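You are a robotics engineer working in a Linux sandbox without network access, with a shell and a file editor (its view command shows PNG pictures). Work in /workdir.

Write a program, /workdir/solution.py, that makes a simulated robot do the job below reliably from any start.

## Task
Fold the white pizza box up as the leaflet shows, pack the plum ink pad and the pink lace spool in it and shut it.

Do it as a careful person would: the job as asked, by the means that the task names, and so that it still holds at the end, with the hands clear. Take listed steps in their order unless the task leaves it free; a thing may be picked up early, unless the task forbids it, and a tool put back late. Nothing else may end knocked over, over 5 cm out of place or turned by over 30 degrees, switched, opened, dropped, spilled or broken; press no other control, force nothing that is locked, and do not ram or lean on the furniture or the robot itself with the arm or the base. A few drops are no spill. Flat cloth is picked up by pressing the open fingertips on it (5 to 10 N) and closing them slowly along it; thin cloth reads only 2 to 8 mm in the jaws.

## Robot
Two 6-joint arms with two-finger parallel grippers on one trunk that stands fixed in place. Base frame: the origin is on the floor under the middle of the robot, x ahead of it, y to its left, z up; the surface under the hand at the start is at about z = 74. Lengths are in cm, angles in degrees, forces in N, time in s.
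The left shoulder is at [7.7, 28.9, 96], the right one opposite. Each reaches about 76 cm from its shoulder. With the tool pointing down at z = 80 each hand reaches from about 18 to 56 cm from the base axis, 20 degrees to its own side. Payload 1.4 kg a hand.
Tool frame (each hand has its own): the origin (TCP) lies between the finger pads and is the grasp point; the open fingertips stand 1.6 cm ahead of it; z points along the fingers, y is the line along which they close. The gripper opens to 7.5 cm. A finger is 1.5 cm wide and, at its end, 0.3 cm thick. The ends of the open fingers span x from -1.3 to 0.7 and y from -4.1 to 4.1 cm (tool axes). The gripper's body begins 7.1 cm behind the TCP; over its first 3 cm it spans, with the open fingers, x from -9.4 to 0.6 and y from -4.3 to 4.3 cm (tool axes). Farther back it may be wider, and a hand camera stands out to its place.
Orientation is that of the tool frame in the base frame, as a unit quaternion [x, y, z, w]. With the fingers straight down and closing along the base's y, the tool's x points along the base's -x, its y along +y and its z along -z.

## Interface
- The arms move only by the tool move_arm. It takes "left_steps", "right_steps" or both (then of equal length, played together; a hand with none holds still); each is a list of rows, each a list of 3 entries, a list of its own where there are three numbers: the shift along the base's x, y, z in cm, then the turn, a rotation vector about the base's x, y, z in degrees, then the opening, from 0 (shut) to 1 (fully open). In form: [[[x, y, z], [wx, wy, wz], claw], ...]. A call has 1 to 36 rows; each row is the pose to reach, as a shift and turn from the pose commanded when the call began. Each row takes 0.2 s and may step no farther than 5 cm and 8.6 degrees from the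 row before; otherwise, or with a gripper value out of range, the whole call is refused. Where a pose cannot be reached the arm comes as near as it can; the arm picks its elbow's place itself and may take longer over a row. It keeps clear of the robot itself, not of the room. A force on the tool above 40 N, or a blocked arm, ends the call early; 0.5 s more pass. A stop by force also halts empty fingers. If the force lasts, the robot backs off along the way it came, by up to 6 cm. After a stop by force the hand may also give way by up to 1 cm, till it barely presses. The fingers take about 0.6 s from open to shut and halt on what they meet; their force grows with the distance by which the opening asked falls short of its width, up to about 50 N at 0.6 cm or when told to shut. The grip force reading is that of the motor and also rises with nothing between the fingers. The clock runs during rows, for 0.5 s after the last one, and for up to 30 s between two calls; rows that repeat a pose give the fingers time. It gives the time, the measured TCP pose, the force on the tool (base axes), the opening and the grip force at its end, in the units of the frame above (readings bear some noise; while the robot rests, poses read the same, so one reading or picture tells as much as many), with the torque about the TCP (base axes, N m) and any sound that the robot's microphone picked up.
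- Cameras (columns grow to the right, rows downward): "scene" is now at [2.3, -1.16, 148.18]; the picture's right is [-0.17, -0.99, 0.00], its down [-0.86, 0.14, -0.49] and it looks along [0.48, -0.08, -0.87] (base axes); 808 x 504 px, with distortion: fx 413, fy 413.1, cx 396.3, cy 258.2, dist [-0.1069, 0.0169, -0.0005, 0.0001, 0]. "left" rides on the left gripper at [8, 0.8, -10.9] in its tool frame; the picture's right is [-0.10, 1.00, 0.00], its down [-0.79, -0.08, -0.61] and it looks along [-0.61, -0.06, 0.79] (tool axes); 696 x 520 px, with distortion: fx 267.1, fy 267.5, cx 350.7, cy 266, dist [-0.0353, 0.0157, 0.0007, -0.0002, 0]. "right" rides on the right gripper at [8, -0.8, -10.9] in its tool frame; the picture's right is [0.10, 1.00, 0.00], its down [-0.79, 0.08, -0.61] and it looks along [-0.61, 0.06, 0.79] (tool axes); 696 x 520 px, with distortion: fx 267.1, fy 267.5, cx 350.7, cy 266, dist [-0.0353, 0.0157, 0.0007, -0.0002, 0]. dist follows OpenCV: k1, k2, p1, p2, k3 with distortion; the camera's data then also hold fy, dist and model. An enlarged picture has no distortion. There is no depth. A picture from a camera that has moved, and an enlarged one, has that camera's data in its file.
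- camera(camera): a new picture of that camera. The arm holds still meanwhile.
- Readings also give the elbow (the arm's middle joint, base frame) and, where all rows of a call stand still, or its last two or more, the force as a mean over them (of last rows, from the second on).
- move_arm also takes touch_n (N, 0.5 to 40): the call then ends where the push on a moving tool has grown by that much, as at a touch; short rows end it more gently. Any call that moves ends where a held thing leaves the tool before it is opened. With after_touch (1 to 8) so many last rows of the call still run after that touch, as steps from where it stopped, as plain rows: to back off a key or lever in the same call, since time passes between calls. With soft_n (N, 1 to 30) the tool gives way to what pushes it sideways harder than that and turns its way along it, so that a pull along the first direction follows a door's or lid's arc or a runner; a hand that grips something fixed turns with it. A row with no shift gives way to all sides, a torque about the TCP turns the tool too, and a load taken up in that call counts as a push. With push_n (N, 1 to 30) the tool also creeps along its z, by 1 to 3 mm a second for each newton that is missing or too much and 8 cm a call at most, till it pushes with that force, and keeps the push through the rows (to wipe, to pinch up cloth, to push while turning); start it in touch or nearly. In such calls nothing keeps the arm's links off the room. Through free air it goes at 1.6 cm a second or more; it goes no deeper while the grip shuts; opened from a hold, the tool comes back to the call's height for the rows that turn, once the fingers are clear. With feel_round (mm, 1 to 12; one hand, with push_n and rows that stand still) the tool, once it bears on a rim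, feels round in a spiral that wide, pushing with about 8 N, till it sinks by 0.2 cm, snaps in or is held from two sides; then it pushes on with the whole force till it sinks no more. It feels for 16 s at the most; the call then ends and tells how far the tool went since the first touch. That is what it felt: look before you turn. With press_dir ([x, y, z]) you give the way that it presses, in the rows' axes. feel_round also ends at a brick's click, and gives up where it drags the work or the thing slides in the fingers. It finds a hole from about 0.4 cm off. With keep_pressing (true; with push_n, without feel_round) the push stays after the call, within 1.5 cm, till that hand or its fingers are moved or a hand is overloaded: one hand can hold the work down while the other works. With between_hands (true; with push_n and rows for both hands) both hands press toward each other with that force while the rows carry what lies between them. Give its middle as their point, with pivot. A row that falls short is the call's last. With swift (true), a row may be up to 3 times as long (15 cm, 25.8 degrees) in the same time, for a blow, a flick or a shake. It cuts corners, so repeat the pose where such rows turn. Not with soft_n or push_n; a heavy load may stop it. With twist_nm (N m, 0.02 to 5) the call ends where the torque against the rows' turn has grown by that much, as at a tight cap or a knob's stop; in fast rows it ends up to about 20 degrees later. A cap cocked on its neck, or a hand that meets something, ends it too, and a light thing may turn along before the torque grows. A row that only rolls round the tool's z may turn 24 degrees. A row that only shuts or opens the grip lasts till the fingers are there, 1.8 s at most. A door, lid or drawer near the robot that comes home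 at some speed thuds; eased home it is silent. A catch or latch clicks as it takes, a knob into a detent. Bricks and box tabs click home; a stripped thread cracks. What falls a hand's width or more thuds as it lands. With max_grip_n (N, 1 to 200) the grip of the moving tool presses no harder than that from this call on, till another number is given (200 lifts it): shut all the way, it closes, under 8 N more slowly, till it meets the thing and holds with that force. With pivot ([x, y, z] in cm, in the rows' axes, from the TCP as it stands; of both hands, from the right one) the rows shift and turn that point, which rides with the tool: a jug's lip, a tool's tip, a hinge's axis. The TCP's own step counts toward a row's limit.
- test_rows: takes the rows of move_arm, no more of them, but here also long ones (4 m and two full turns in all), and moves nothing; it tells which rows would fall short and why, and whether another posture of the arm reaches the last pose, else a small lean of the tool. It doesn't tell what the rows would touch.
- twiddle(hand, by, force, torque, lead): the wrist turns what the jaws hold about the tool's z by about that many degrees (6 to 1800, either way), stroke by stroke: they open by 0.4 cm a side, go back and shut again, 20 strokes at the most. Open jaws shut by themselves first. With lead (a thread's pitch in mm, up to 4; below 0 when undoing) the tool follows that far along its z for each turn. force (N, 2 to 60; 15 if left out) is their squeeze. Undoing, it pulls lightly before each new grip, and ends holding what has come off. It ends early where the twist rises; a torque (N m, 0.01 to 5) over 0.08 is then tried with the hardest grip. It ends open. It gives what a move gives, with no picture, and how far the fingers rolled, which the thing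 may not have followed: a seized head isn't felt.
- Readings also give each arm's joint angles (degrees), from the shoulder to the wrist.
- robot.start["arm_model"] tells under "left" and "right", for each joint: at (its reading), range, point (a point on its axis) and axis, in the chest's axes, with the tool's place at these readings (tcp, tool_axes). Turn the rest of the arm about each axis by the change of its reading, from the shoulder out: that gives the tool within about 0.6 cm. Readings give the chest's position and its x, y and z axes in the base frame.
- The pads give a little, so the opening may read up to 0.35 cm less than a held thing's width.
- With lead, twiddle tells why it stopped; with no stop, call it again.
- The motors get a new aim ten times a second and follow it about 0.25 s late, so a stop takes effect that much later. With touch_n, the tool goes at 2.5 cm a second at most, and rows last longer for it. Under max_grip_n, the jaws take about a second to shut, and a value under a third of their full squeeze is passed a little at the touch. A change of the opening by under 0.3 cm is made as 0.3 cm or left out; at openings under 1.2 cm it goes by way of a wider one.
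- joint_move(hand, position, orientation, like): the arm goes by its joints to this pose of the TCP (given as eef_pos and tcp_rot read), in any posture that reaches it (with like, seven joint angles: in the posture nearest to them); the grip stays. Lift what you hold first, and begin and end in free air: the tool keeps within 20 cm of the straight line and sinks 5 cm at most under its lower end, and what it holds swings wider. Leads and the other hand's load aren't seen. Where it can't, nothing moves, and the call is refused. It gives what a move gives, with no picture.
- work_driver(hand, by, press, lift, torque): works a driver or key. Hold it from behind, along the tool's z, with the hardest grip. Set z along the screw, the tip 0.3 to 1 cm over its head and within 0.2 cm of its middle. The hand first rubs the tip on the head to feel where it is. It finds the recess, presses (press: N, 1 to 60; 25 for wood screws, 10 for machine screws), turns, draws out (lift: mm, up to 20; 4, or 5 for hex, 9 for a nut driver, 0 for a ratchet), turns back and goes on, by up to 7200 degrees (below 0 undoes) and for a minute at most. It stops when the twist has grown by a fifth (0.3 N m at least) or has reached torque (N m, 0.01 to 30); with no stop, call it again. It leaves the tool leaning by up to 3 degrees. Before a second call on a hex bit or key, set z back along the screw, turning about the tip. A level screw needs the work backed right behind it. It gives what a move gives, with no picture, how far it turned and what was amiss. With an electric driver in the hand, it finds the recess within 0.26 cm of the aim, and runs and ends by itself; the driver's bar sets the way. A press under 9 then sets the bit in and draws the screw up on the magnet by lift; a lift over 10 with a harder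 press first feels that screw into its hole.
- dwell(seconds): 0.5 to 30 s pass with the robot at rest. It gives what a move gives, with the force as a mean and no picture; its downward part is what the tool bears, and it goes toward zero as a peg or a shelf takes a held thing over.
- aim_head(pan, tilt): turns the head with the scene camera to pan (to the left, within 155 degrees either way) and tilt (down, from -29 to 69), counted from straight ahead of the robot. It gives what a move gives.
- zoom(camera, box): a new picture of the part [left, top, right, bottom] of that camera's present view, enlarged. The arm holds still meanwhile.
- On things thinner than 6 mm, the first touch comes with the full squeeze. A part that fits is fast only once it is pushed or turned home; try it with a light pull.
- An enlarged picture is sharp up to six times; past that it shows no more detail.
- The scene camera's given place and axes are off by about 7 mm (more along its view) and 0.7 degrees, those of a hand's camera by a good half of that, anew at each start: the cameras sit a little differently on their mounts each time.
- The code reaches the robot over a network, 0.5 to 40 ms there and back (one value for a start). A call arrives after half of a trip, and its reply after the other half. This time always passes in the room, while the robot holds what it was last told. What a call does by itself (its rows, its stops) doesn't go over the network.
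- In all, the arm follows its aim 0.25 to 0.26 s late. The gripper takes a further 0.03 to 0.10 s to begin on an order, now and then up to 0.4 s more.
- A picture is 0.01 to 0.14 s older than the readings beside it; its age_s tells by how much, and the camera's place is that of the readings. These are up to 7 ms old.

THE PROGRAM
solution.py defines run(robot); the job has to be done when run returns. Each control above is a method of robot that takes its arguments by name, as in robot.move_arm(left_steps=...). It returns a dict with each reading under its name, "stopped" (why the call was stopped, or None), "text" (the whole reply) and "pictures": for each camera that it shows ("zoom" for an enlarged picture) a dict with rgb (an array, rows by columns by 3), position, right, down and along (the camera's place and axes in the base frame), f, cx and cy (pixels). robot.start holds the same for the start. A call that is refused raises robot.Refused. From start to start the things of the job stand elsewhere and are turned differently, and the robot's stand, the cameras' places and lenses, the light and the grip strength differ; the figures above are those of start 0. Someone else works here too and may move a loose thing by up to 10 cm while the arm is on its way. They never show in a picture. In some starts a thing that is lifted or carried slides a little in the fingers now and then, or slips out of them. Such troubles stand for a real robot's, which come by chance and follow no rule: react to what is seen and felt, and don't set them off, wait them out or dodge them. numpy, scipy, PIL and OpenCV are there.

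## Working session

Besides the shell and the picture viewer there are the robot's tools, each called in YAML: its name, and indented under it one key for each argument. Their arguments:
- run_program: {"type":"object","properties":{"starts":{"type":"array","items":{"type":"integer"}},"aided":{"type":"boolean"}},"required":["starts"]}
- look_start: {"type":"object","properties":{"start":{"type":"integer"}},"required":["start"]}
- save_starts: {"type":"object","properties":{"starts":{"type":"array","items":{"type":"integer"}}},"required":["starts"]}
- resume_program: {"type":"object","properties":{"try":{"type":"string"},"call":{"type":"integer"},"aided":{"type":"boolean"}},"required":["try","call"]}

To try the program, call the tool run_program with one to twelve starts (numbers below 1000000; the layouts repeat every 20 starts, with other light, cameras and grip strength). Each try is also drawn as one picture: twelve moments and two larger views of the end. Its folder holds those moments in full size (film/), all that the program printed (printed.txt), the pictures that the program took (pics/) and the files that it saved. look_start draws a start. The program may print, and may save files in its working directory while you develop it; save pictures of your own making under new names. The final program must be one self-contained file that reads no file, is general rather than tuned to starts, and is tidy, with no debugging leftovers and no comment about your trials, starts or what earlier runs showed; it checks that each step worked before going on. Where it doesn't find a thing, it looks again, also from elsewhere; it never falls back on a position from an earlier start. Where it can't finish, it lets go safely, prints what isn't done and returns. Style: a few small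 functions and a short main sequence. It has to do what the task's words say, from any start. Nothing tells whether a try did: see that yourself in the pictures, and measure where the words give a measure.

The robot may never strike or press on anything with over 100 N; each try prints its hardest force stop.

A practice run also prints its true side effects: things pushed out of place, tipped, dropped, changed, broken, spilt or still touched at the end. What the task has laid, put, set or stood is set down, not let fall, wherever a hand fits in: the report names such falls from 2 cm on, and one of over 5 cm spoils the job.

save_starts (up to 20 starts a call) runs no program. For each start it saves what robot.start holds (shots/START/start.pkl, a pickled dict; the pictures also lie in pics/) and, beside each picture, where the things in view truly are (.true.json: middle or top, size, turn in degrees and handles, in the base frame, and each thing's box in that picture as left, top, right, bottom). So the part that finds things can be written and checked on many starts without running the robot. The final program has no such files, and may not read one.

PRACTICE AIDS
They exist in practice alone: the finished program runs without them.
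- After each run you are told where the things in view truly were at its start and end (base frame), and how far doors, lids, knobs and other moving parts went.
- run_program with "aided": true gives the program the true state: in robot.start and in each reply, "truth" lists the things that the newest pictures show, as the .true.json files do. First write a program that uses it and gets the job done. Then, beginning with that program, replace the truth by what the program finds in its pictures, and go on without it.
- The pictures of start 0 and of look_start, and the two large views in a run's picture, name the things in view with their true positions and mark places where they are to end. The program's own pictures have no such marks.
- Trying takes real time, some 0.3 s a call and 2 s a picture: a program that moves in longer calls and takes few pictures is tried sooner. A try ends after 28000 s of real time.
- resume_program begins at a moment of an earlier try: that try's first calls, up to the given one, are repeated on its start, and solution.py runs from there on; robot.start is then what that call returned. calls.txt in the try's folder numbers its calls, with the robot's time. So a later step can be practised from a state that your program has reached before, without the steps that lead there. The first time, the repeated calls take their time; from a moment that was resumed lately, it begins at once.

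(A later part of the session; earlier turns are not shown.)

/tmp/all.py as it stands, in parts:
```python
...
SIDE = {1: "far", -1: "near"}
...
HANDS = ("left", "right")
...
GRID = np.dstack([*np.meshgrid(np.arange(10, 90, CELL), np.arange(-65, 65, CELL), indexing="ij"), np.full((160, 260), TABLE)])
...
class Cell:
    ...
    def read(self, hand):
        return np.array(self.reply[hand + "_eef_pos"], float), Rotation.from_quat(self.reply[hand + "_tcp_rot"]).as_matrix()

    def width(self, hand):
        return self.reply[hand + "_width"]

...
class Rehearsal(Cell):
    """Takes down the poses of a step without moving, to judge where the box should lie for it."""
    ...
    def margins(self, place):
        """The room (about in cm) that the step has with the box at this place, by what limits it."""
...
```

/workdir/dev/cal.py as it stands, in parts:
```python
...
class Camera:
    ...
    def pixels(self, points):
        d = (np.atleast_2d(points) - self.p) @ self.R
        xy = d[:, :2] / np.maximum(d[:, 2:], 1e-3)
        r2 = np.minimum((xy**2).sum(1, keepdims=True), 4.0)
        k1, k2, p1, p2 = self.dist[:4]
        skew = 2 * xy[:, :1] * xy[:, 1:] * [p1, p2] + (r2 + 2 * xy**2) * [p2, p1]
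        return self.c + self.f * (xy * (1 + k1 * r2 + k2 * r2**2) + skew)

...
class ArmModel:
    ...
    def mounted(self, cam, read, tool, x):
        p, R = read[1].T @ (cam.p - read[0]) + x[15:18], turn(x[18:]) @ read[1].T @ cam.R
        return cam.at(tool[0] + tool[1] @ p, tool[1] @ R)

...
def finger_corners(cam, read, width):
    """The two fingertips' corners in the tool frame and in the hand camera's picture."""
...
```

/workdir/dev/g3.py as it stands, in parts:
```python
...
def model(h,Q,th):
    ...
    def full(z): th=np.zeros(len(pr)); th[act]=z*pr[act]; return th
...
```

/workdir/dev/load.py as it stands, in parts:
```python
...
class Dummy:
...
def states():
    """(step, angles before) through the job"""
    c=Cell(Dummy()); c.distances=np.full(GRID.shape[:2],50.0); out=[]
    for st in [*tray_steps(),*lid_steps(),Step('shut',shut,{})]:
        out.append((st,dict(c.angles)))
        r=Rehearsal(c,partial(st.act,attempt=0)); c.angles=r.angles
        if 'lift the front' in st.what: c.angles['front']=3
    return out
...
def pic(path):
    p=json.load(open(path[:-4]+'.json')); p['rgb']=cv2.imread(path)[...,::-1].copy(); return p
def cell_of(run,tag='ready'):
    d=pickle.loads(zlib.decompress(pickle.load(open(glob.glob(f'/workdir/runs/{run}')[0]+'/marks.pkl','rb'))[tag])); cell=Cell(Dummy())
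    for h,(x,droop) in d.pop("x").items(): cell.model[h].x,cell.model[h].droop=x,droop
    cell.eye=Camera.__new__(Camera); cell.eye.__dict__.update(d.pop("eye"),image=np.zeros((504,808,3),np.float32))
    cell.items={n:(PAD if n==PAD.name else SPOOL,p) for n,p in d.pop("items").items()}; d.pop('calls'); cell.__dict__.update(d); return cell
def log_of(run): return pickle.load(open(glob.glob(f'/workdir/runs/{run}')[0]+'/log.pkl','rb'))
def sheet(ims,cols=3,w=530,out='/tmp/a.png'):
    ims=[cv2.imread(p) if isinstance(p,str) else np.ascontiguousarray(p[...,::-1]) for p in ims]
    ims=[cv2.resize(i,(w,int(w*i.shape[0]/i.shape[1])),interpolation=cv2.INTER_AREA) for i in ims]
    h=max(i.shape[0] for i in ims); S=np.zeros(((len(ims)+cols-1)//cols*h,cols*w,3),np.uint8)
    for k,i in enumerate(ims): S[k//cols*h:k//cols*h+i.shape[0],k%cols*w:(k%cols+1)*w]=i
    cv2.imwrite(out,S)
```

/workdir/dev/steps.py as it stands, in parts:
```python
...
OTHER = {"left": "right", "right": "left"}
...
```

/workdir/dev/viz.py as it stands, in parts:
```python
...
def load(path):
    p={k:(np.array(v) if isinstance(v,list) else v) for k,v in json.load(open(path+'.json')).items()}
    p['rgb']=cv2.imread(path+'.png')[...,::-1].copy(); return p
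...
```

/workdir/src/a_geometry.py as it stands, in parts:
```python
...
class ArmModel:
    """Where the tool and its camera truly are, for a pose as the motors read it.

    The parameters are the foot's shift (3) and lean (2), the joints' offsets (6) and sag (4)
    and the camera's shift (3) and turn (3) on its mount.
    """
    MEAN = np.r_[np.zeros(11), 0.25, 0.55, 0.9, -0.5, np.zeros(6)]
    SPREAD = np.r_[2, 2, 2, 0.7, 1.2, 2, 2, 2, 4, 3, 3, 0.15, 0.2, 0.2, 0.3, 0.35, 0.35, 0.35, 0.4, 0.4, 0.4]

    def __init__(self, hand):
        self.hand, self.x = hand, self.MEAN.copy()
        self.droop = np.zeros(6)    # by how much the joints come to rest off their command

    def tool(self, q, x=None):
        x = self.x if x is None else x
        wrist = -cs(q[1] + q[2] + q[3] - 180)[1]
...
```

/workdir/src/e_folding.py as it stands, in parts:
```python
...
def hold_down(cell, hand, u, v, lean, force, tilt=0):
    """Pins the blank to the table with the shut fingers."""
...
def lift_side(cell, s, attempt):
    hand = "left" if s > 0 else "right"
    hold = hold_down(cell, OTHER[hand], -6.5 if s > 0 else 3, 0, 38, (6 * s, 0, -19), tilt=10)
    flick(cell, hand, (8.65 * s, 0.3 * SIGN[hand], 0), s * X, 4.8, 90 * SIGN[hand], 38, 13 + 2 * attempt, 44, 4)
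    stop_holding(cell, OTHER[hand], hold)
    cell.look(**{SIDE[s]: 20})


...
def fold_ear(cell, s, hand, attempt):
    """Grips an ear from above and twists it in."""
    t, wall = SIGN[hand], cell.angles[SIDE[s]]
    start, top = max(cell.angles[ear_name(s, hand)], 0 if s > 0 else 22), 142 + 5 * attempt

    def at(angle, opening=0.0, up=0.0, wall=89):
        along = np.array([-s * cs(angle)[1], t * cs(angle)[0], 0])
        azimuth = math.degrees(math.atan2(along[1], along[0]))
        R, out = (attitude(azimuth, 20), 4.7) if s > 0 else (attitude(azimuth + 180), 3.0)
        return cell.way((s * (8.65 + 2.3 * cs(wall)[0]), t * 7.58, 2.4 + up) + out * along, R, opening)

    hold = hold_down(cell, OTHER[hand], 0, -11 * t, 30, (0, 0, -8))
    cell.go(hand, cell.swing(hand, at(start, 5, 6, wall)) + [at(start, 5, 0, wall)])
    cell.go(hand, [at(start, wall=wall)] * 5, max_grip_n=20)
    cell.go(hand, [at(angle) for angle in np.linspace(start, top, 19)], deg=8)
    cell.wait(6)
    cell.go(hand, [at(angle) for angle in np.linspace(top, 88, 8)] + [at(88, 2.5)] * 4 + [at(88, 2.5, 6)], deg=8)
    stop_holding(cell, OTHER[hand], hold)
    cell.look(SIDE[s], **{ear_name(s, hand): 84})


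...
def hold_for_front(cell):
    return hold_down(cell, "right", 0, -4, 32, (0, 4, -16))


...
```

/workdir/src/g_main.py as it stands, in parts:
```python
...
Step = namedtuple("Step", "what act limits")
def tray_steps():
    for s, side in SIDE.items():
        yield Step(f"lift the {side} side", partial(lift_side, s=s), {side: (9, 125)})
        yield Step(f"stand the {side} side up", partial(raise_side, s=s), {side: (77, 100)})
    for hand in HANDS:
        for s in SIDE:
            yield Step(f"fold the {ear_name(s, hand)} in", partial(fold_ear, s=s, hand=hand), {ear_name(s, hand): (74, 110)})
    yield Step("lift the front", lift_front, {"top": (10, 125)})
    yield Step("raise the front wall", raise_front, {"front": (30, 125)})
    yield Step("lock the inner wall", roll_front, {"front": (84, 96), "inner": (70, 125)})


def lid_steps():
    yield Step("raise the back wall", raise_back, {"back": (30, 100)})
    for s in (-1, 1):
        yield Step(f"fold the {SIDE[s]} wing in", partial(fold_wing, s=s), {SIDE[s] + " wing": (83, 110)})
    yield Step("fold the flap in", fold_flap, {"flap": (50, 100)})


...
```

View /workdir/start0/pics/000_scene.png

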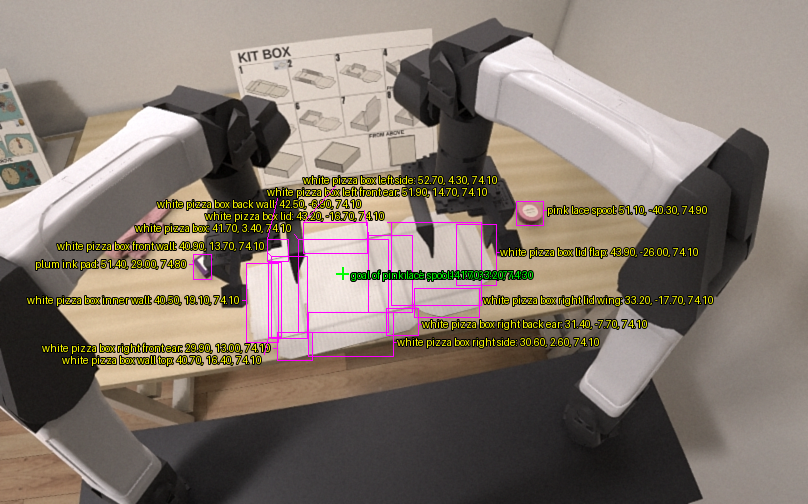

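```bash
cd /workdir && ls runs | tail -5 && ls runs/058_start21 runs/058_start21/pics | head -70 && cat runs/058_start21/calls.txt | head -20
```

```text
057_start17
058_start21
058_start22
058_start26
058_start28
runs/058_start21:
calls.txt
film
film.png
log.pkl
marks.pkl
pics
printed.txt
solution.py
trace.txt

runs/058_start21/pics:
000_left.json
000_left.png
000_right.json
000_right.png
000_scene.json
000_scene.png
003_scene.json
003_scene.png
004_zoom.json
004_zoom.png
005_zoom.json
005_zoom.png
006_zoom.json
006_zoom.png
007_zoom.json
007_zoom.png
009_left.json
009_left.png
012_left.json
012_left.png
014_left.json
014_left.png
017_left.json
017_left.png
019_left.json
019_left.png
022_left.json
022_left.png
024_left.json
024_left.png
027_left.json
027_left.png
029_left.json
029_left.png
032_left.json
032_left.png
034_left.json
034_left.png
037_left.json
037_left.png
039_left.json
039_left.png
042_left.json
042_left.png
045_zoom.json
045_zoom.png
047_right.json
047_right.png
050_right.json
050_right.png
052_right.json
052_right.png
055_right.json
055_right.png
057_right.json
057_right.png
060_right.json
060_right.png
1 3.2 s move_arm
2 4.3 s aim_head
3 4.3 s camera
4 4.5 s zoom
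5 4.8 s zoom
6 4.9 s zoom
7 5.0 s zoom
8 8.3 s move_arm
9 8.3 s camera
10 10.2 s move_arm
11 10.2 s camera
12 12.9 s move_arm
13 12.9 s camera
14 15.8 s move_arm
15 15.8 s camera
16 19.1 s move_arm
17 19.1 s camera
18 21.5 s move_arm
19 21.5 s camera
20 23.8 s move_arm
```

```bash
cd /workdir && cat > /tmp/t1.py <<'E'
exec(open('/workdir/dev/load.py').read())
tiles=[]
for run in ('058_start21','058_start22','058_start26','058_start28'):
    cell=cell_of(run); log,_=log_of(run)
    for hand in HANDS:
        res=[]
        files=sorted(glob.glob(f'/workdir/runs/{run}/pics/*_{hand}.png'))[1:]
        cams=[l for l in log if l[1]=='camera' and 'calibrate' in l[2]]
        cams=cams[:14] if hand=='left' else cams[14:]
        for f,l in zip(files,cams):
            cell.reply=l[4]; cam=Camera(pic(f)); read=cell.read(hand)
            t=finger_corners(cam,read,cell.width(hand))
            m=cell.model[hand]
            pr=m.mounted(cam,read,(np.zeros(3),np.eye(3)),m.x).pixels(t[0])
            res.append((pr-t[1]).ravel())
        print(run,hand,np.median(res,0),np.std(res,0),'sep px',np.linalg.norm(t[1][0]-t[1][1]).round(1),cell.width(hand),m.x[15:])
        im=pic(f)['rgb']
        for k in range(2):
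            x,y=(t[1][k]-12).astype(int); T=cv2.resize(im[y:y+32,x:x+24],None,fx=8,fy=8,interpolation=cv2.INTER_CUBIC).copy()
            cv2.circle(T,tuple(((t[1][k]-[x,y]+0.5)*8).astype(int).tolist()),3,(255,0,0),-1); cv2.circle(T,tuple(((pr[k]-[x,y]+0.5)*8).astype(int).tolist()),3,(0,255,0),-1); tiles.append(T)
sheet(tiles,8,192)
E
python3 /tmp/t1.py; grep -n "def finger_corners" -A22 dev/cal.py
```

```text
058_start21 left [ 0.16  0.12 -0.22 -0.  ] [0.51 0.45 3.84 3.11] sep px 142.7 7.49 [ 0.15 -0.17  0.08 -0.25  0.22  0.15]
058_start21 right [ 0.29  0.    0.07 -0.2 ] [0.84 0.49 3.51 4.71] sep px 152.1 7.49 [-0.64  0.15  0.57  0.06  0.24 -0.2 ]
058_start22 left [ 0.27 -0.03  0.09  0.03] [0.57 0.41 4.92 6.21] sep px 143.0 7.49 [ 0.13 -0.06  0.1   0.05 -0.02  0.3 ]
058_start22 right [ 0.03 -0.09 -0.16 -0.05] [4.58 0.97 2.67 1.08] sep px 146.4 7.49 [-0.44  0.12  0.02 -0.01 -0.36  0.19]
058_start26 left [ 0.46 -0.    0.08  0.07] [4.22 4.96 1.34 0.63] sep px 144.2 7.51 [-0.03 -0.25 -0.   -0.45 -0.18 -0.31]
058_start26 right [ 0.5   0.16 -0.14  0.04] [1.11 0.81 3.46 1.23] sep px 141.9 7.51 [-0.12 -0.24 -0.29  0.14 -0.07  0.14]
058_start28 left [-0.07 -0.02 -0.33 -0.14] [1.14 0.79 4.14 4.71] sep px 149.4 7.5 [-0.39 -0.02  0.4  -0.22  0.05  0.17]
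058_start28 right [-0.02  0.04 -0.06  0.13] [1.06 0.59 0.77 0.57] sep px 139.6 7.5 [ 0.25  0.11 -0.4  -0.22 -0.18 -0.06]
144:def finger_corners(cam, read, width):
145-    """The two fingertips' corners in the tool frame and in the hand camera's picture."""
146-    corners = TIP + np.outer([-1, 1], [0, width / 2 + 0.12, 0])
147-    pixels = []
148-    for x, y in (cam.pixels(read[0] + corners @ read[1].T) - 20).astype(int):
149-        grey = cv2.resize(cam.rgb[y:y + 48, x:x + 40].astype(np.float32).mean(2), None, fx=6, fy=6, interpolation=cv2.INTER_CUBIC)
150-        _, labels = cv2.connectedComponents((grey < (np.percentile(grey, 3) + np.median(grey[:40])) / 2).astype(np.uint8))
151-        rows, columns = np.nonzero(labels == np.bincount(labels[-1], minlength=2)[1:].argmax() + 1)
152-        pixels.append([x + (columns[rows < rows.min() + 15].mean() + 0.5) / 6 - 0.5, y + rows.min() / 6 - 0.5])
153-    return corners, np.array(pixels)
154-
155-def view_of_blank(model, cam, read, box, ranges, cm, deg):
156-    centre = model.true(*read)[0]
157-    seen, info, hits = fit_flat(model.camera(cam, read), centre, box, ranges, cm, deg)
158-    spread = np.linalg.inv(info + 1e-3 * np.eye(6)) + np.diag(np.repeat([0.08, 0.12], 3) ** 2)
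159-    return (cam, read, ik(model.hand, *read), seen, centre, np.linalg.cholesky(np.linalg.inv(spread)).T), hits
```

View /tmp/a.png

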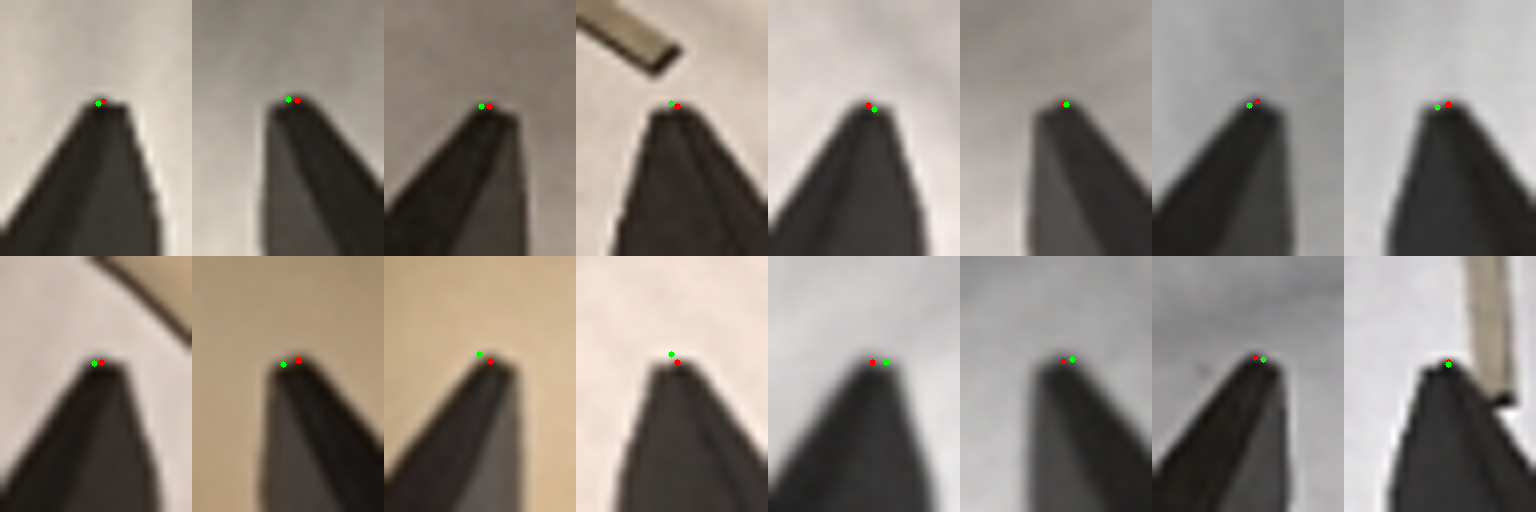

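```bash
cd /workdir && python3 - <<'E'
import re
s=open('src/a_geometry.py').read()
s=s.replace("MEAN = np.r_[np.zeros(11), 0.25","MEAN = np.r_[np.zeros(4), -1.2, np.zeros(6), 0.25").replace("SPREAD = np.r_[2, 2, 2, 0.7, 1.2,","SPREAD = np.r_[2, 2, 2, 0.7, 0.9,")
open('src/a_geometry.py','w').write(s)
E
cat > /tmp/t2.py <<'E'
exec(open('/workdir/dev/load.py').read())
c=Cell(Dummy()); c.distances=np.full(GRID.shape[:2],50.0)
for st,a in states():
    c.angles=a; r=Rehearsal(c,partial(st.act,attempt=0))
    print(st.what[:26].ljust(26),*(' '.join(f'{v:5.1f}' for k,v in r.margins(np.array(p,float)).items() if k in('joints','trunk','arms'))+' |' for p in ((40,6,0),(37,3,0),(34,3,0),(44,6,0),(47,8,0))))
E
python3 /tmp/t2.py; cat dev/e25.py dev/e26.py; grep -n "def hold" -A14 dev/steps.py
```

```text
lift the far side            4.0  10.3   3.2 |   5.5   7.4   3.4 |   4.8   4.4   3.4 |  -1.2  14.3   3.2 |  -2.1  17.0   3.2 |
stand the far side up        4.2  10.3   7.5 |   5.5   7.4   7.5 |   4.8   4.4   7.5 |  -1.2  14.3   7.5 |  -1.2  17.0   7.5 |
lift the near side           6.5   5.9  -0.8 |   4.9   2.9  -0.8 |   4.2  -0.1  -0.9 |   6.6   9.9  -0.5 |   4.7  12.9  -0.4 |
stand the near side up       6.2   3.8   2.5 |   4.7   0.8   2.5 |   4.1  -2.2   2.5 |   7.2   7.8   2.4 |   6.5  10.8   2.4 |
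fold the far front ear in    8.1  13.5   0.7 |   7.3  10.5   0.7 |   6.2   7.5   0.7 |   5.6  17.5   0.7 |   3.1  20.5   0.7 |
fold the near front ear in   5.9   8.8   1.5 |   5.3   6.0   1.5 |   4.4   3.6   1.5 |   7.4  12.5   1.5 |   7.5  15.4   1.5 |
fold the far back ear in     3.1  13.6  -0.3 |   6.5  10.6  -0.3 |   5.4   7.6  -0.3 |  -1.2  17.6   0.1 |  -1.2  20.6   2.5 |
fold the near back ear in    4.4   8.7   1.3 |   4.8   6.0   1.3 |   3.6   3.6   1.3 |   5.5  12.5   1.3 |   1.7  15.4   1.3 |
lift the front               5.4   8.5   7.5 |   4.7   5.6   7.5 |   3.7   2.6   7.5 |   6.9  12.5   7.5 |   5.6  15.4   7.5 |
raise the front wall         6.0   9.0   0.8 |   4.8   6.0   0.8 |   3.7   3.0   0.8 |   7.5  13.0   0.8 |   5.6  16.0   0.8 |
lock the inner wall          6.1   7.4   2.3 |   5.2   4.2   2.0 |   4.2   1.2   1.5 |   7.6  11.4   2.5 |   5.6  14.6   2.5 |
raise the back wall          3.1  10.4   7.8 |   0.7   7.5   7.8 |   1.0   4.5   7.8 |   2.4  14.4   7.8 |   3.8  17.4   7.8 |
fold the near wing in       -4.7   3.3   9.0 |  -8.6   2.0   9.0 |  -7.4   1.9   9.0 |  -6.1   6.3   9.0 |  -5.0   8.9   9.0 |
fold the far wing in        -5.8  10.5   8.3 |  -6.8   7.5   7.8 |  -5.1   4.6   7.7 |  -5.5  14.5   8.5 |  -4.9  17.5   8.8 |
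fold the flap in             5.0  10.0   1.5 |   4.3   7.4   1.2 |   3.4   4.6   0.9 |   6.4  13.7   1.5 |   5.1  16.5   1.3 |
shut                         5.3  11.0   5.9 |   4.9   8.0   6.0 |   3.8   4.9   6.0 |   5.4  15.0   5.8 |   3.8  17.8   5.8 |
def run(robot):
    g = rig17(robot); g.expect = {}
    drag(g, (41, 6), N=7)
    for s, name, h, spot, tilt, jobs in ((-1, "near", "right", (7, 0), 12, "f"), (1, "far", "left", (-6.5, 0), 10, "fp"), (-1, "near", "right", (2.5, 1), 6, "p")):
        o = OTHER[h]; at = ((s * 8.65, .3 * SIGN[h]), (s, 0), 4.8, 90 * SIGN[h])
        hold(g, o, *spot, N=19, push=(6 * s, 0), tilt=tilt, lean=38); g.show("held", [o]); g.mark("held" + name + jobs)
        if "f" in jobs:
            for N in (13, 15):
                g.track(); flick(g, h, *at, N)
                if g.angle(name) > 6: break
            else: return
            g.expect[name] = 20
        if "p" in jobs:
            g.track(); push_wall(g, h, *at, g.angle(name), 140, 8); g.expect[name] = 84
        go(g, h, [g.way((s * 12, 4 * SIGN[h], 11), attitude(90 * SIGN[h], 35))]); park(g, h); unhold(g, o); g.track()
    park(g, o)
    g.snap(half=130); g.mark("sides")
    for h, t, tag in (("left", 1, "F"), ("right", -1, "B")):
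        hold(g, OTHER[h], 0, -11 * t, N=10); g.track()
        for s, name in ((1, "f"), (-1, "n")):
            push_ear(g, h, s, t, g.angle(name + tag + "e") - 5, 142, side=g.angle("far" if s > 0 else "near"))
        park(g, h); unhold(g, OTHER[h]); park(g, OTHER[h]); g.mark("ears" + tag); g.track()
    g.snap(half=130)
    if min(g.angle("fFe"), g.angle("nFe")) < 60 and g.angle("fFe") != 15: return
    g.expect.update({f"{a} {b} ear": 82 for a in ("far", "near") for b in ("front", "back")})
    hold(g, "right", 0, -5, N=16, push=(0, 4), lean=25); g.track(); g.mark("heldfront")
    flick(g, "left", (-1, 7.9), (0, 1), 10.05, 180, 9, top=30, step=2.5, lean=25); g.mark("front15")
    g.track(); roll_front(g, g.angle("front") + .5 * g.angle("top") + .45 * g.angle("inner"))
    park(g, "left"); g.snap(half=130); g.mark("rolled")
def run(robot):
    g = rig17(robot); g.expect = {"far": 84, "near": 84}
    for h, t, tag in (("left", 1, "F"), ("right", -1, "B")):
        hold(g, OTHER[h], 0, -11 * t, N=8, lean=30)
        for s, name in ((1, "far"), (-1, "near")):
            g.track(); twist_ear(g, h, s, side=g.angle(name))
            g.expect[f"{name} {'front' if t > 0 else 'back'} ear"] = 84
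        park(g, h); unhold(g, OTHER[h]); park(g, OTHER[h]); g.mark("ears" + tag); g.track()
    g.snap(half=130)
    if min(g.angle("fFe"), g.angle("nFe")) < 60 and g.angle("fFe") != 15: return
    hold(g, "right", 0, -4.5, N=16, push=(0, 4), lean=25); g.track(); g.mark("heldfront")
    flick(g, "left", (0, 7.9), (0, 1), 10.05, 180, 9, top=30, step=2.5, lean=25); g.mark("front15")
    g.track(); roll_front(g, g.angle("front") + .5 * g.angle("top") + .45 * g.angle("inner"))
    park(g, "left"); g.snap(half=130); g.mark("rolled")
7:def hold(g, h, u, v, lean=20, N=20, push=(0, 0), az=None, tilt=0):
8-    R = attitude(90 * SIGN[h] if az is None else az, lean, tilt)
9-    go(g, h, g.swing(h, g.way((u, v, 9), R)) + [g.way((u, v, 1.0), R)])
10-    go(g, h, [g.way((u, v, 0.0), R), g.way((u, v, 0.2), R, force=(*push, -N))], cm=.4)
11-    g.held = getattr(g, "held", {}); g.held[h] = (u, v, R)
12-
13-def unhold(g, h):
14-    u, v, R = g.held[h]
15-    go(g, h, [g.way((u, v, 0.1), R), g.way((u, v, 1.0), R)], cm=.4)
16-    go(g, h, [g.way((u, v, 9), R)])
17-
18-def park(g, h):
19-    go(g, h, g.swing(h, g.way((0, 28 * SIGN[h], 16), attitude(90 * SIGN[h], 25))))
20-
21-UP = np.array([0, 0, 1.0])
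--
117:def hold2(g, h, u, v, lean=20, N=14, az=90, opening=7.5, push=(0, 0)):
118-    R = attitude(az, lean)
119-    go(g, h, g.swing(h, g.way((u, v, 10), R, opening / 7.5)) + [g.way((u, v, 1.0), R, opening / 7.5)])
120-    go(g, h, [g.way((u, v, 0.0), R, opening / 7.5), g.way((u, v, 0.2), R, opening / 7.5, force=(*push, -N))], cm=.4)
121-
122-def raise_lid(g, N=6):
123-    h, d, L = "right", np.array([0, -1.0, 0]), 23.48
124-    def W(a, out=0, up=0, H=0, down=0):
125-        R, outer = facing(180, 12, np.interp(a, (10, 70), (5, 45)), d)
126-        c, n = cs(a); T = np.interp(a, (0, 13, 40), (0, 33, 45)) / L if H else 0
127-        f = -d * H + UP * ((T - H * n) / c - down) if a < 30 else -H * (d * c + UP * n) + T * (UP * c - d * n)
128-        return g.way(d * (7.9 + (L + out) * c) + UP * ((L + out) * n + up) + R[:, 2] * np.interp(a, (15, 50), (0, 1.3)), R, 6 / 7.5, outer, force=f)
129-    go(g, h, g.swing(h, W(0, .8, 8)) + [W(0, .8, .8)])
130-    go(g, h, [W(0, .6, 0), W(0, .6, 0, 0, 4)], cm=.35)
131-    go(g, h, [W(0, .1, 0, n, 4) for n in np.linspace(1, N, 5)], cm=1); g.show("pre", [h], -1)
```

```bash
cd /workdir && python3 - <<'E'
s=open('src/e_folding.py').read()
s=s.replace("hold = hold_down(cell, OTHER[hand], -6.5 if s > 0 else 3, 0, 38, (6 * s, 0, -19), tilt=10)","hold = hold_down(cell, OTHER[hand], -6.5 * s, 0, 38, (6 * s, 0, -19), tilt=10)")
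s=s.replace("hold_down(cell, OTHER[hand], 0, -11 * t, 30, (0, 0, -8))","hold_down(cell, OTHER[hand], 0, -15.5 * t, 30, (0, 0, -8))")
s=s.replace('hold_down(cell, "right", 0, -4, 32, (0, 4, -16))','hold_down(cell, "right", 0, -4.5, 38, (0, 4, -16))')
open('src/e_folding.py','w').write(s)
s=open('src/g_main.py').read()
s=s.replace('''    for s, side in SIDE.items():
        yield Step(f"lift the {side} side", partial(lift_side, s=s), {side: (9, 125)})
        yield Step(f"stand''','''    for s in (-1, 1):
        yield Step(f"lift the {SIDE[s]} side", partial(lift_side, s=s), {SIDE[s]: (9, 125)})
    for s, side in SIDE.items():
        yield Step(f"stand''')
open('src/g_main.py','w').write(s)
E
python3 /tmp/t2.py; cat > /tmp/t3.py <<'E'
exec(open('/workdir/dev/load.py').read())
c=Cell(Dummy()); c.distances=np.full(GRID.shape[:2],50.0)
for st,a in states():
    if 'wing' not in st.what: continue
    c.angles=a; r=Rehearsal(c,partial(st.act,attempt=0))
    print(st.what)
    for yaw in (-36,-27,-18,-9,0):
        print(yaw,*('y%d:'%y+' '.join(f'{min(r.margins(np.array((x,y,yaw),float))[k] for k in("joints","trunk","arms")):4.1f}' for x in (32,36,40,44,48))+' |' for y in (2,8,14,20)))
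E
python3 /tmp/t3.py; grep -n "def twist_wing" -A26 dev/steps.py; cat dev/e43.py dev/e38.py
```

```text
lift the near side           6.5   5.9   2.1 |   4.9   2.9   2.2 |   4.2  -0.1   2.5 |   3.9   9.9   1.9 |  -1.2  12.9   1.9 |
lift the far side            4.0  10.3   3.2 |   5.5   7.4   3.4 |   4.8   4.4   3.4 |  -1.2  14.3   3.2 |  -2.1  17.0   3.2 |
stand the far side up        4.2  10.3   7.5 |   5.5   7.4   7.5 |   4.8   4.4   7.5 |  -1.2  14.3   7.5 |  -1.2  17.0   7.5 |
stand the near side up       6.2   3.8   2.5 |   4.7   0.8   2.5 |   4.1  -2.2   2.5 |   7.2   7.8   2.4 |   6.5  10.8   2.4 |
fold the far front ear in    8.1  13.5   4.3 |   6.7  10.5   4.3 |   5.6   7.5   4.3 |   5.6  17.5   4.3 |   3.1  20.5   4.3 |
fold the near front ear in   5.9   8.8   5.8 |   5.3   6.0   5.8 |   4.4   3.6   5.8 |   7.4  12.5   5.8 |   8.4  15.4   5.8 |
fold the far back ear in     3.1  13.6   3.1 |   6.3  10.6   3.1 |   5.2   7.6   3.1 |  -1.2  17.6   3.7 |  -1.2  20.6   6.4 |
fold the near back ear in    4.4   8.7   5.3 |   4.8   6.0   5.3 |   3.6   3.6   5.3 |   5.5  12.5   5.3 |   1.7  15.4   5.3 |
lift the front               5.4   8.5   8.9 |   4.7   5.6   8.9 |   3.7   2.6   8.9 |   6.9  12.5   8.9 |   7.0  15.4   8.9 |
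raise the front wall         6.0   9.0   2.2 |   4.8   6.0   2.2 |   3.7   3.0   2.2 |   7.5  13.0   2.2 |   7.0  16.0   2.2 |
lock the inner wall          6.1   7.4   4.0 |   5.2   4.2   4.0 |   4.2   1.2   4.0 |   7.6  11.4   4.0 |   7.0  14.6   4.0 |
raise the back wall          3.1  10.4   7.8 |   0.7   7.5   7.8 |   1.0   4.5   7.8 |   2.4  14.4   7.8 |   3.8  17.4   7.8 |
fold the near wing in       -4.7   3.3   9.0 |  -8.6   2.0   9.0 |  -7.4   1.9   9.0 |  -6.1   6.3   9.0 |  -5.0   8.9   9.0 |
fold the far wing in        -5.8  10.5   8.3 |  -6.8   7.5   7.8 |  -5.1   4.6   7.7 |  -5.5  14.5   8.5 |  -4.9  17.5   8.8 |
fold the flap in             5.0  10.0   1.5 |   4.3   7.4   1.2 |   3.4   4.6   0.9 |   6.4  13.7   1.5 |   5.1  16.5   1.3 |
shut                         5.3  11.0   5.9 |   4.9   8.0   6.0 |   3.8   4.9   6.0 |   5.4  15.0   5.8 |   3.8  17.8   5.8 |
fold the near wing in
-36 y2:-1.4 -1.4 -0.3  1.9  1.5 | y8:-1.4 -1.4 -0.3  1.9  3.1 | y14:-1.4 -1.4 -0.3  1.9  3.1 | y20:-1.4 -1.4 -0.3  1.9  0.5 |
-27 y2:-1.4 -1.4  0.7  0.8  1.3 | y8:-1.4 -1.4  1.3  2.0  2.7 | y14:-1.4 -1.4  1.3  2.0  3.8 | y20:-1.4 -1.4  1.3  2.0  2.4 |
-18 y2:-1.4 -0.4 -0.3  0.2  0.9 | y8:-1.4 -0.4  1.0  1.4  1.9 | y14:-1.4 -0.4  1.9  2.5  3.2 | y20:-1.4 -0.4  1.9  2.5  3.0 |
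-9 y2:-1.3 -0.7 -0.3 -1.9 -3.2 | y8:-1.3  0.0  0.5  1.2  2.1 | y14:-1.3  1.4  1.7  2.2  3.0 | y20:-1.3  1.9  2.0  3.6  0.5 |
0 y2:-10.2 -10.8 -11.0 -11.1 -11.2 | y8:-0.5  0.1 -2.2 -4.0 -5.3 | y14: 0.5  1.0  1.8  0.8 -0.8 | y20: 1.2  1.9  2.9  1.7 -1.3 |
fold the far wing in
-36 y2: 3.8  4.4  5.2  5.4  1.5 | y8: 4.3  5.6  6.6  7.1  4.3 | y14: 4.3  5.6  7.1  6.0  3.4 | y20: 4.8  6.1  5.3  2.9 -1.2 |
-27 y2: 3.6  4.4  5.3  6.3  3.2 | y8: 5.0  5.7  6.6  6.4  3.8 | y14: 6.2  7.3  6.6  4.3 -1.2 | y20: 5.8  6.0  3.8 -1.2 -1.2 |
-18 y2: 3.9  4.8  4.4  1.1 -3.7 | y8: 5.0  5.9  6.7  4.2 -1.8 | y14: 5.7  7.0  4.9  1.3 -1.2 | y20: 5.4  4.4  0.8 -1.2 -1.2 |
-9 y2: 3.8  1.1 -5.8 -5.4 -5.0 | y8: 4.0  3.7 -1.3 -3.7 -3.4 | y14: 4.0  5.2  0.7 -1.8 -1.7 | y20: 4.0  1.5 -1.2 -1.2 -1.2 |
0 y2:-1.9 -7.1 -6.8 -6.5 -6.3 | y8: 0.2 -5.4 -5.2 -5.0 -4.9 | y14: 1.7 -3.5 -3.5 -3.4 -3.4 | y20: 1.6 -1.6 -1.7 -1.8 -1.8 |
137:def twist_wing(g, s, top=146, a0=30):
138-    h, wing = "right", "far wing" if s > 0 else "near wing"
139-    now = {"back": g.angle("back"), "lid": g.angle("lid")}
140-    def W(a, opening, back=0, flat=0):
141-        into = 90 + (np.interp(a, (60, 135), (6, 32)) if s > 0 else -28)
142-        p, *rest = on_panel(g, wing, {**now, wing: a}, np.array([s * 10.2, -23.9]) - back * np.array(cs(into)), into, s, opening)
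143-        return (p - flat * 3 * cs(a)[1] * g.box[1] @ placed(now)["lid"][0][:, 2], *rest)
144-    go(g, h, g.swing(h, W(a0, 7, 3.5, 1)) + [W(a0, 7, 0, 1)]); g.show("astride", [h])
145-    go(g, h, [W(a0, 7 * k, 0, k) for k in np.linspace(1, 0, 5)] + [W(a0, 0)] * 2, max_grip_n=200); g.show(f"grip {g.last['right_grip_force']}", [h])
146-    for part in np.split(np.linspace(a0, top, 18), 3):
147-        go(g, h, [W(a, 0) for a in part], deg=8); g.show(f"wing {part[-1]:.0f}", [h])
148-    g.call("dwell", seconds=7)
149-    go(g, h, [W(a, 0) for a in np.linspace(top, 90, 8)] + [W(90, 2.5)] * 4 + [W(90, 2.5, 4)], deg=8); g.show("rest", [])
150-
151-def on_flap(g, angles, opening, out=0, lean=12, force=(0, 0, 0), u=0):
152-    return on_panel(g, "flap", angles, (u, -29.1 - out), 90 - lean, 1, opening, force)
153-
154:def twist_wing2(g, s, lam, top=146, a0=30, rise=None):
155-    h, wing = "right", "far wing" if s > 0 else "near wing"
156-    back, lid = g.angle("back"), g.angle("lid")
157-    def W(a, opening, out=0, flat=0, k=0):
158-        now = {"back": back, "lid": lid + (0 if rise is None else k * (rise - back - lid))}
159-        into = 90 + s * lam
160-        p, *rest = on_panel(g, wing, {**now, wing: a}, np.array([s * 10.1, -24.1]) - out * np.array(cs(into)), into, s, opening)
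161-        return (p - flat * 3 * cs(a)[1] * g.box[1] @ placed(now)["lid"][0][:, 2], *rest)
162-    go(g, h, g.swing(h, W(a0, 7, 3.5, 1)) + [W(a0, 7, 0, 1)]); g.show("astride", [h])
163-    go(g, h, [W(a0, 7 * k, 0, k) for k in np.linspace(1, 0, 5)] + [W(a0, 0)] * 2, max_grip_n=200); g.show(f"grip {g.last['right_grip_force']}", [h])
164-    go(g, h, [W(a, 0, k=(a - a0) / (top - a0)) for a in np.linspace(a0, top, 18)], deg=8); g.show(f"wing {top}", [h])
165-    g.call("dwell", seconds=7)
166-    go(g, h, [W(a, 0, k=1) for a in np.linspace(top, 90, 8)] + [W(90, 2.5, k=1)] * 4 + [W(90, 2.5, 4, k=1)], deg=8); g.show("rest", [])
167-
168-def on_front(g, opening=0.0, w=1.3, force=(0, 0, 0)):
169-    return g.way((-1, 7.56, w), attitude(180, 10), opening / 7.5, force=force)
170-
171-def carry(g, x, y, yaw):
172-    p0, R0 = g.box; a0 = np.degrees(np.arctan2(R0[1, 0], R0[0, 0])); ways = []
173-    for k in np.linspace(.2, 1, 5):
174-        g.box = (p0 + k * (np.array([x, y, p0[2]]) - p0), rot("z", a0 + k * (yaw - a0))); ways.append(on_front(g))
175-    go(g, "left", ways, cm=1.5, deg=4)
176-
177-A3 = lambda b, l, f=0: {"back": b, "lid": l, "flap": f}
178-
179-def on_back(g, b, tilt, r=4.3, out=0.0, N=0.0, T=0.0, opening=0.0, finger=0, lean=12):
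180-    c, n = cs(b); along, normal = np.array([0, -c, n]), np.array([0, n, c])
--
210:def twist_wing3(g, s, lam, top, r, a0=15, rise=70):
211-    rest = .66 * (top - 14)
212-    h, wing = "right", "far wing" if s > 0 else "near wing"
213-    back, lid = g.angle("back"), g.angle("lid")
214-    def W(a, opening, out=0, flat=0, k=0):
215-        now = {"back": back, "lid": lid + k * (rise - back - lid)}
216-        into = 90 + s * lam
217-        p, *more = on_panel(g, wing, {**now, wing: a}, np.array([s * (8.2 + r), -24.2]) - out * np.array(cs(into)), into, s, opening)
218-        return (p - flat * r * cs(a)[1] * g.box[1] @ placed(now)["lid"][0][:, 2], *more)
219-    go(g, h, g.swing(h, W(a0, 7, 3.5, 1)) + [W(a0, 7, 0, 1)]); g.show("astride", [h])
220-    go(g, h, [W(a0, 7 * k, 0, k) for k in np.linspace(1, 0, 5)] + [W(a0, 0)] * 2, max_grip_n=200); g.show(f"grip {g.last['right_grip_force']}", [h])
221-    go(g, h, [W(a, 0, k=(a - a0) / (top - a0)) for a in np.linspace(a0, top, 20)], deg=8); g.show(f"wing {top}", [h])
222-    g.call("dwell", seconds=7)
223-    go(g, h, [W(a, 0, k=1) for a in np.linspace(top, rest, 9)] + [W(rest, 2.5, k=1)] * 4 + [W(rest, 2.5, 4.5, k=1)], deg=8); g.show("rest", [])
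224-
225-def fold_flap(g, top=150):
226-    h = "right"; b0, l0, f0 = g.angle("back"), g.angle("lid"), 0
227-    F = lambda b, l, f, o, out=0: on_flap(g, A3(b, l, f), o, out, lean=32, u=1)
228-    go(g, h, g.swing(h, F(b0, l0, 0, 6, 4)) + [F(b0, l0, 0, 6)] + [F(b0, l0, 0, 0)] * 5); g.show("grip", [h])
229-    g.expect.update(back=5, lid=7, flap=top)
230-    go(g, h, [F(b0 + (5 - b0) * k, l0 + (7 - l0) * k, top * k, 0) for k in np.linspace(0, 1, 21)], cm=2); g.show("flap", [h])
231-    g.call("dwell", seconds=7); g.expect.update(back=12, lid=30, flap=90)
232-    go(g, h, [F(5 + 7 * k, 7 + 23 * k, top + (90 - top) * k, 0) for k in np.linspace(0, 1, 9)] + [F(12, 30, 90, 4)] * 4 + [F(12, 30, 90, 4, 4)], cm=2); g.show("rest", [h])
233-
234-def tilt_ways(g, *angles):
235-    box, ways = g.box, []
236-    for a in angles: tilted(g, box, a); ways.append(on_front(g))
def run(robot):
    g = rig17(robot); g.expect = {"far": 89, "near": 89, "front": 90, "top": 80, "inner": 100, "back": 41, "lid": 2, "far wing": 90, "near wing": 90, **{f"{a} {b} ear": 85 for a in ("far", "near") for b in ("front", "back")}}
    h = "right"
    carry(g, 40, 6, 0); look(g)
    fold_flap2(g, 105, 40); g.expect.update(back=42, lid=2, flap=60); go(g, h, g.swing(h, g.way((0, -34, 20), attitude(200, 20)))); look(g); g.mark("flap")
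    go(g, "left", [on_front(g, 3)] * 3 + [on_front(g, 3, 9)]); look(g); g.mark("open")
    shut(g)
def run(robot):
    g = rig17(robot); g.expect = {"far": 89, "near": 89, "front": 90, "top": 80, "inner": 100, **{f"{a} {b} ear": 85 for a in ("far", "near") for b in ("front", "back")}}
    g.track(); h = "right"
    go(g, "left", g.swing("left", on_front(g, 4, 9)) + [on_front(g, 4)] + [on_front(g)] * 5, max_grip_n=200); carry(g, 40, 6, 0); g.mark("fixed")
    stand_lid(g, True); g.mark("back")
    carry(g, 41, 8, -10); look(g)
    if g.angle("back") < 30: return
    twist_wing3(g, -1, 14, 153, 2.8, rise=62); g.expect.update({"near wing": 90, "lid": 20, "back": 42}); g.mark("wing1")
    carry(g, 39, 8, -28); look(g)
    twist_wing3(g, 1, 16, 153, 2.8, rise=58); g.expect["far wing"] = 90; g.mark("wing2")
    carry(g, 40, 6, 0); look(g)
    fold_flap(g); go(g, h, g.swing(h, g.way((0, -34, 20), attitude(200, 20)))); look(g); g.mark("flap")
    stand_lid(g, False); look(g); g.mark("back2")
```

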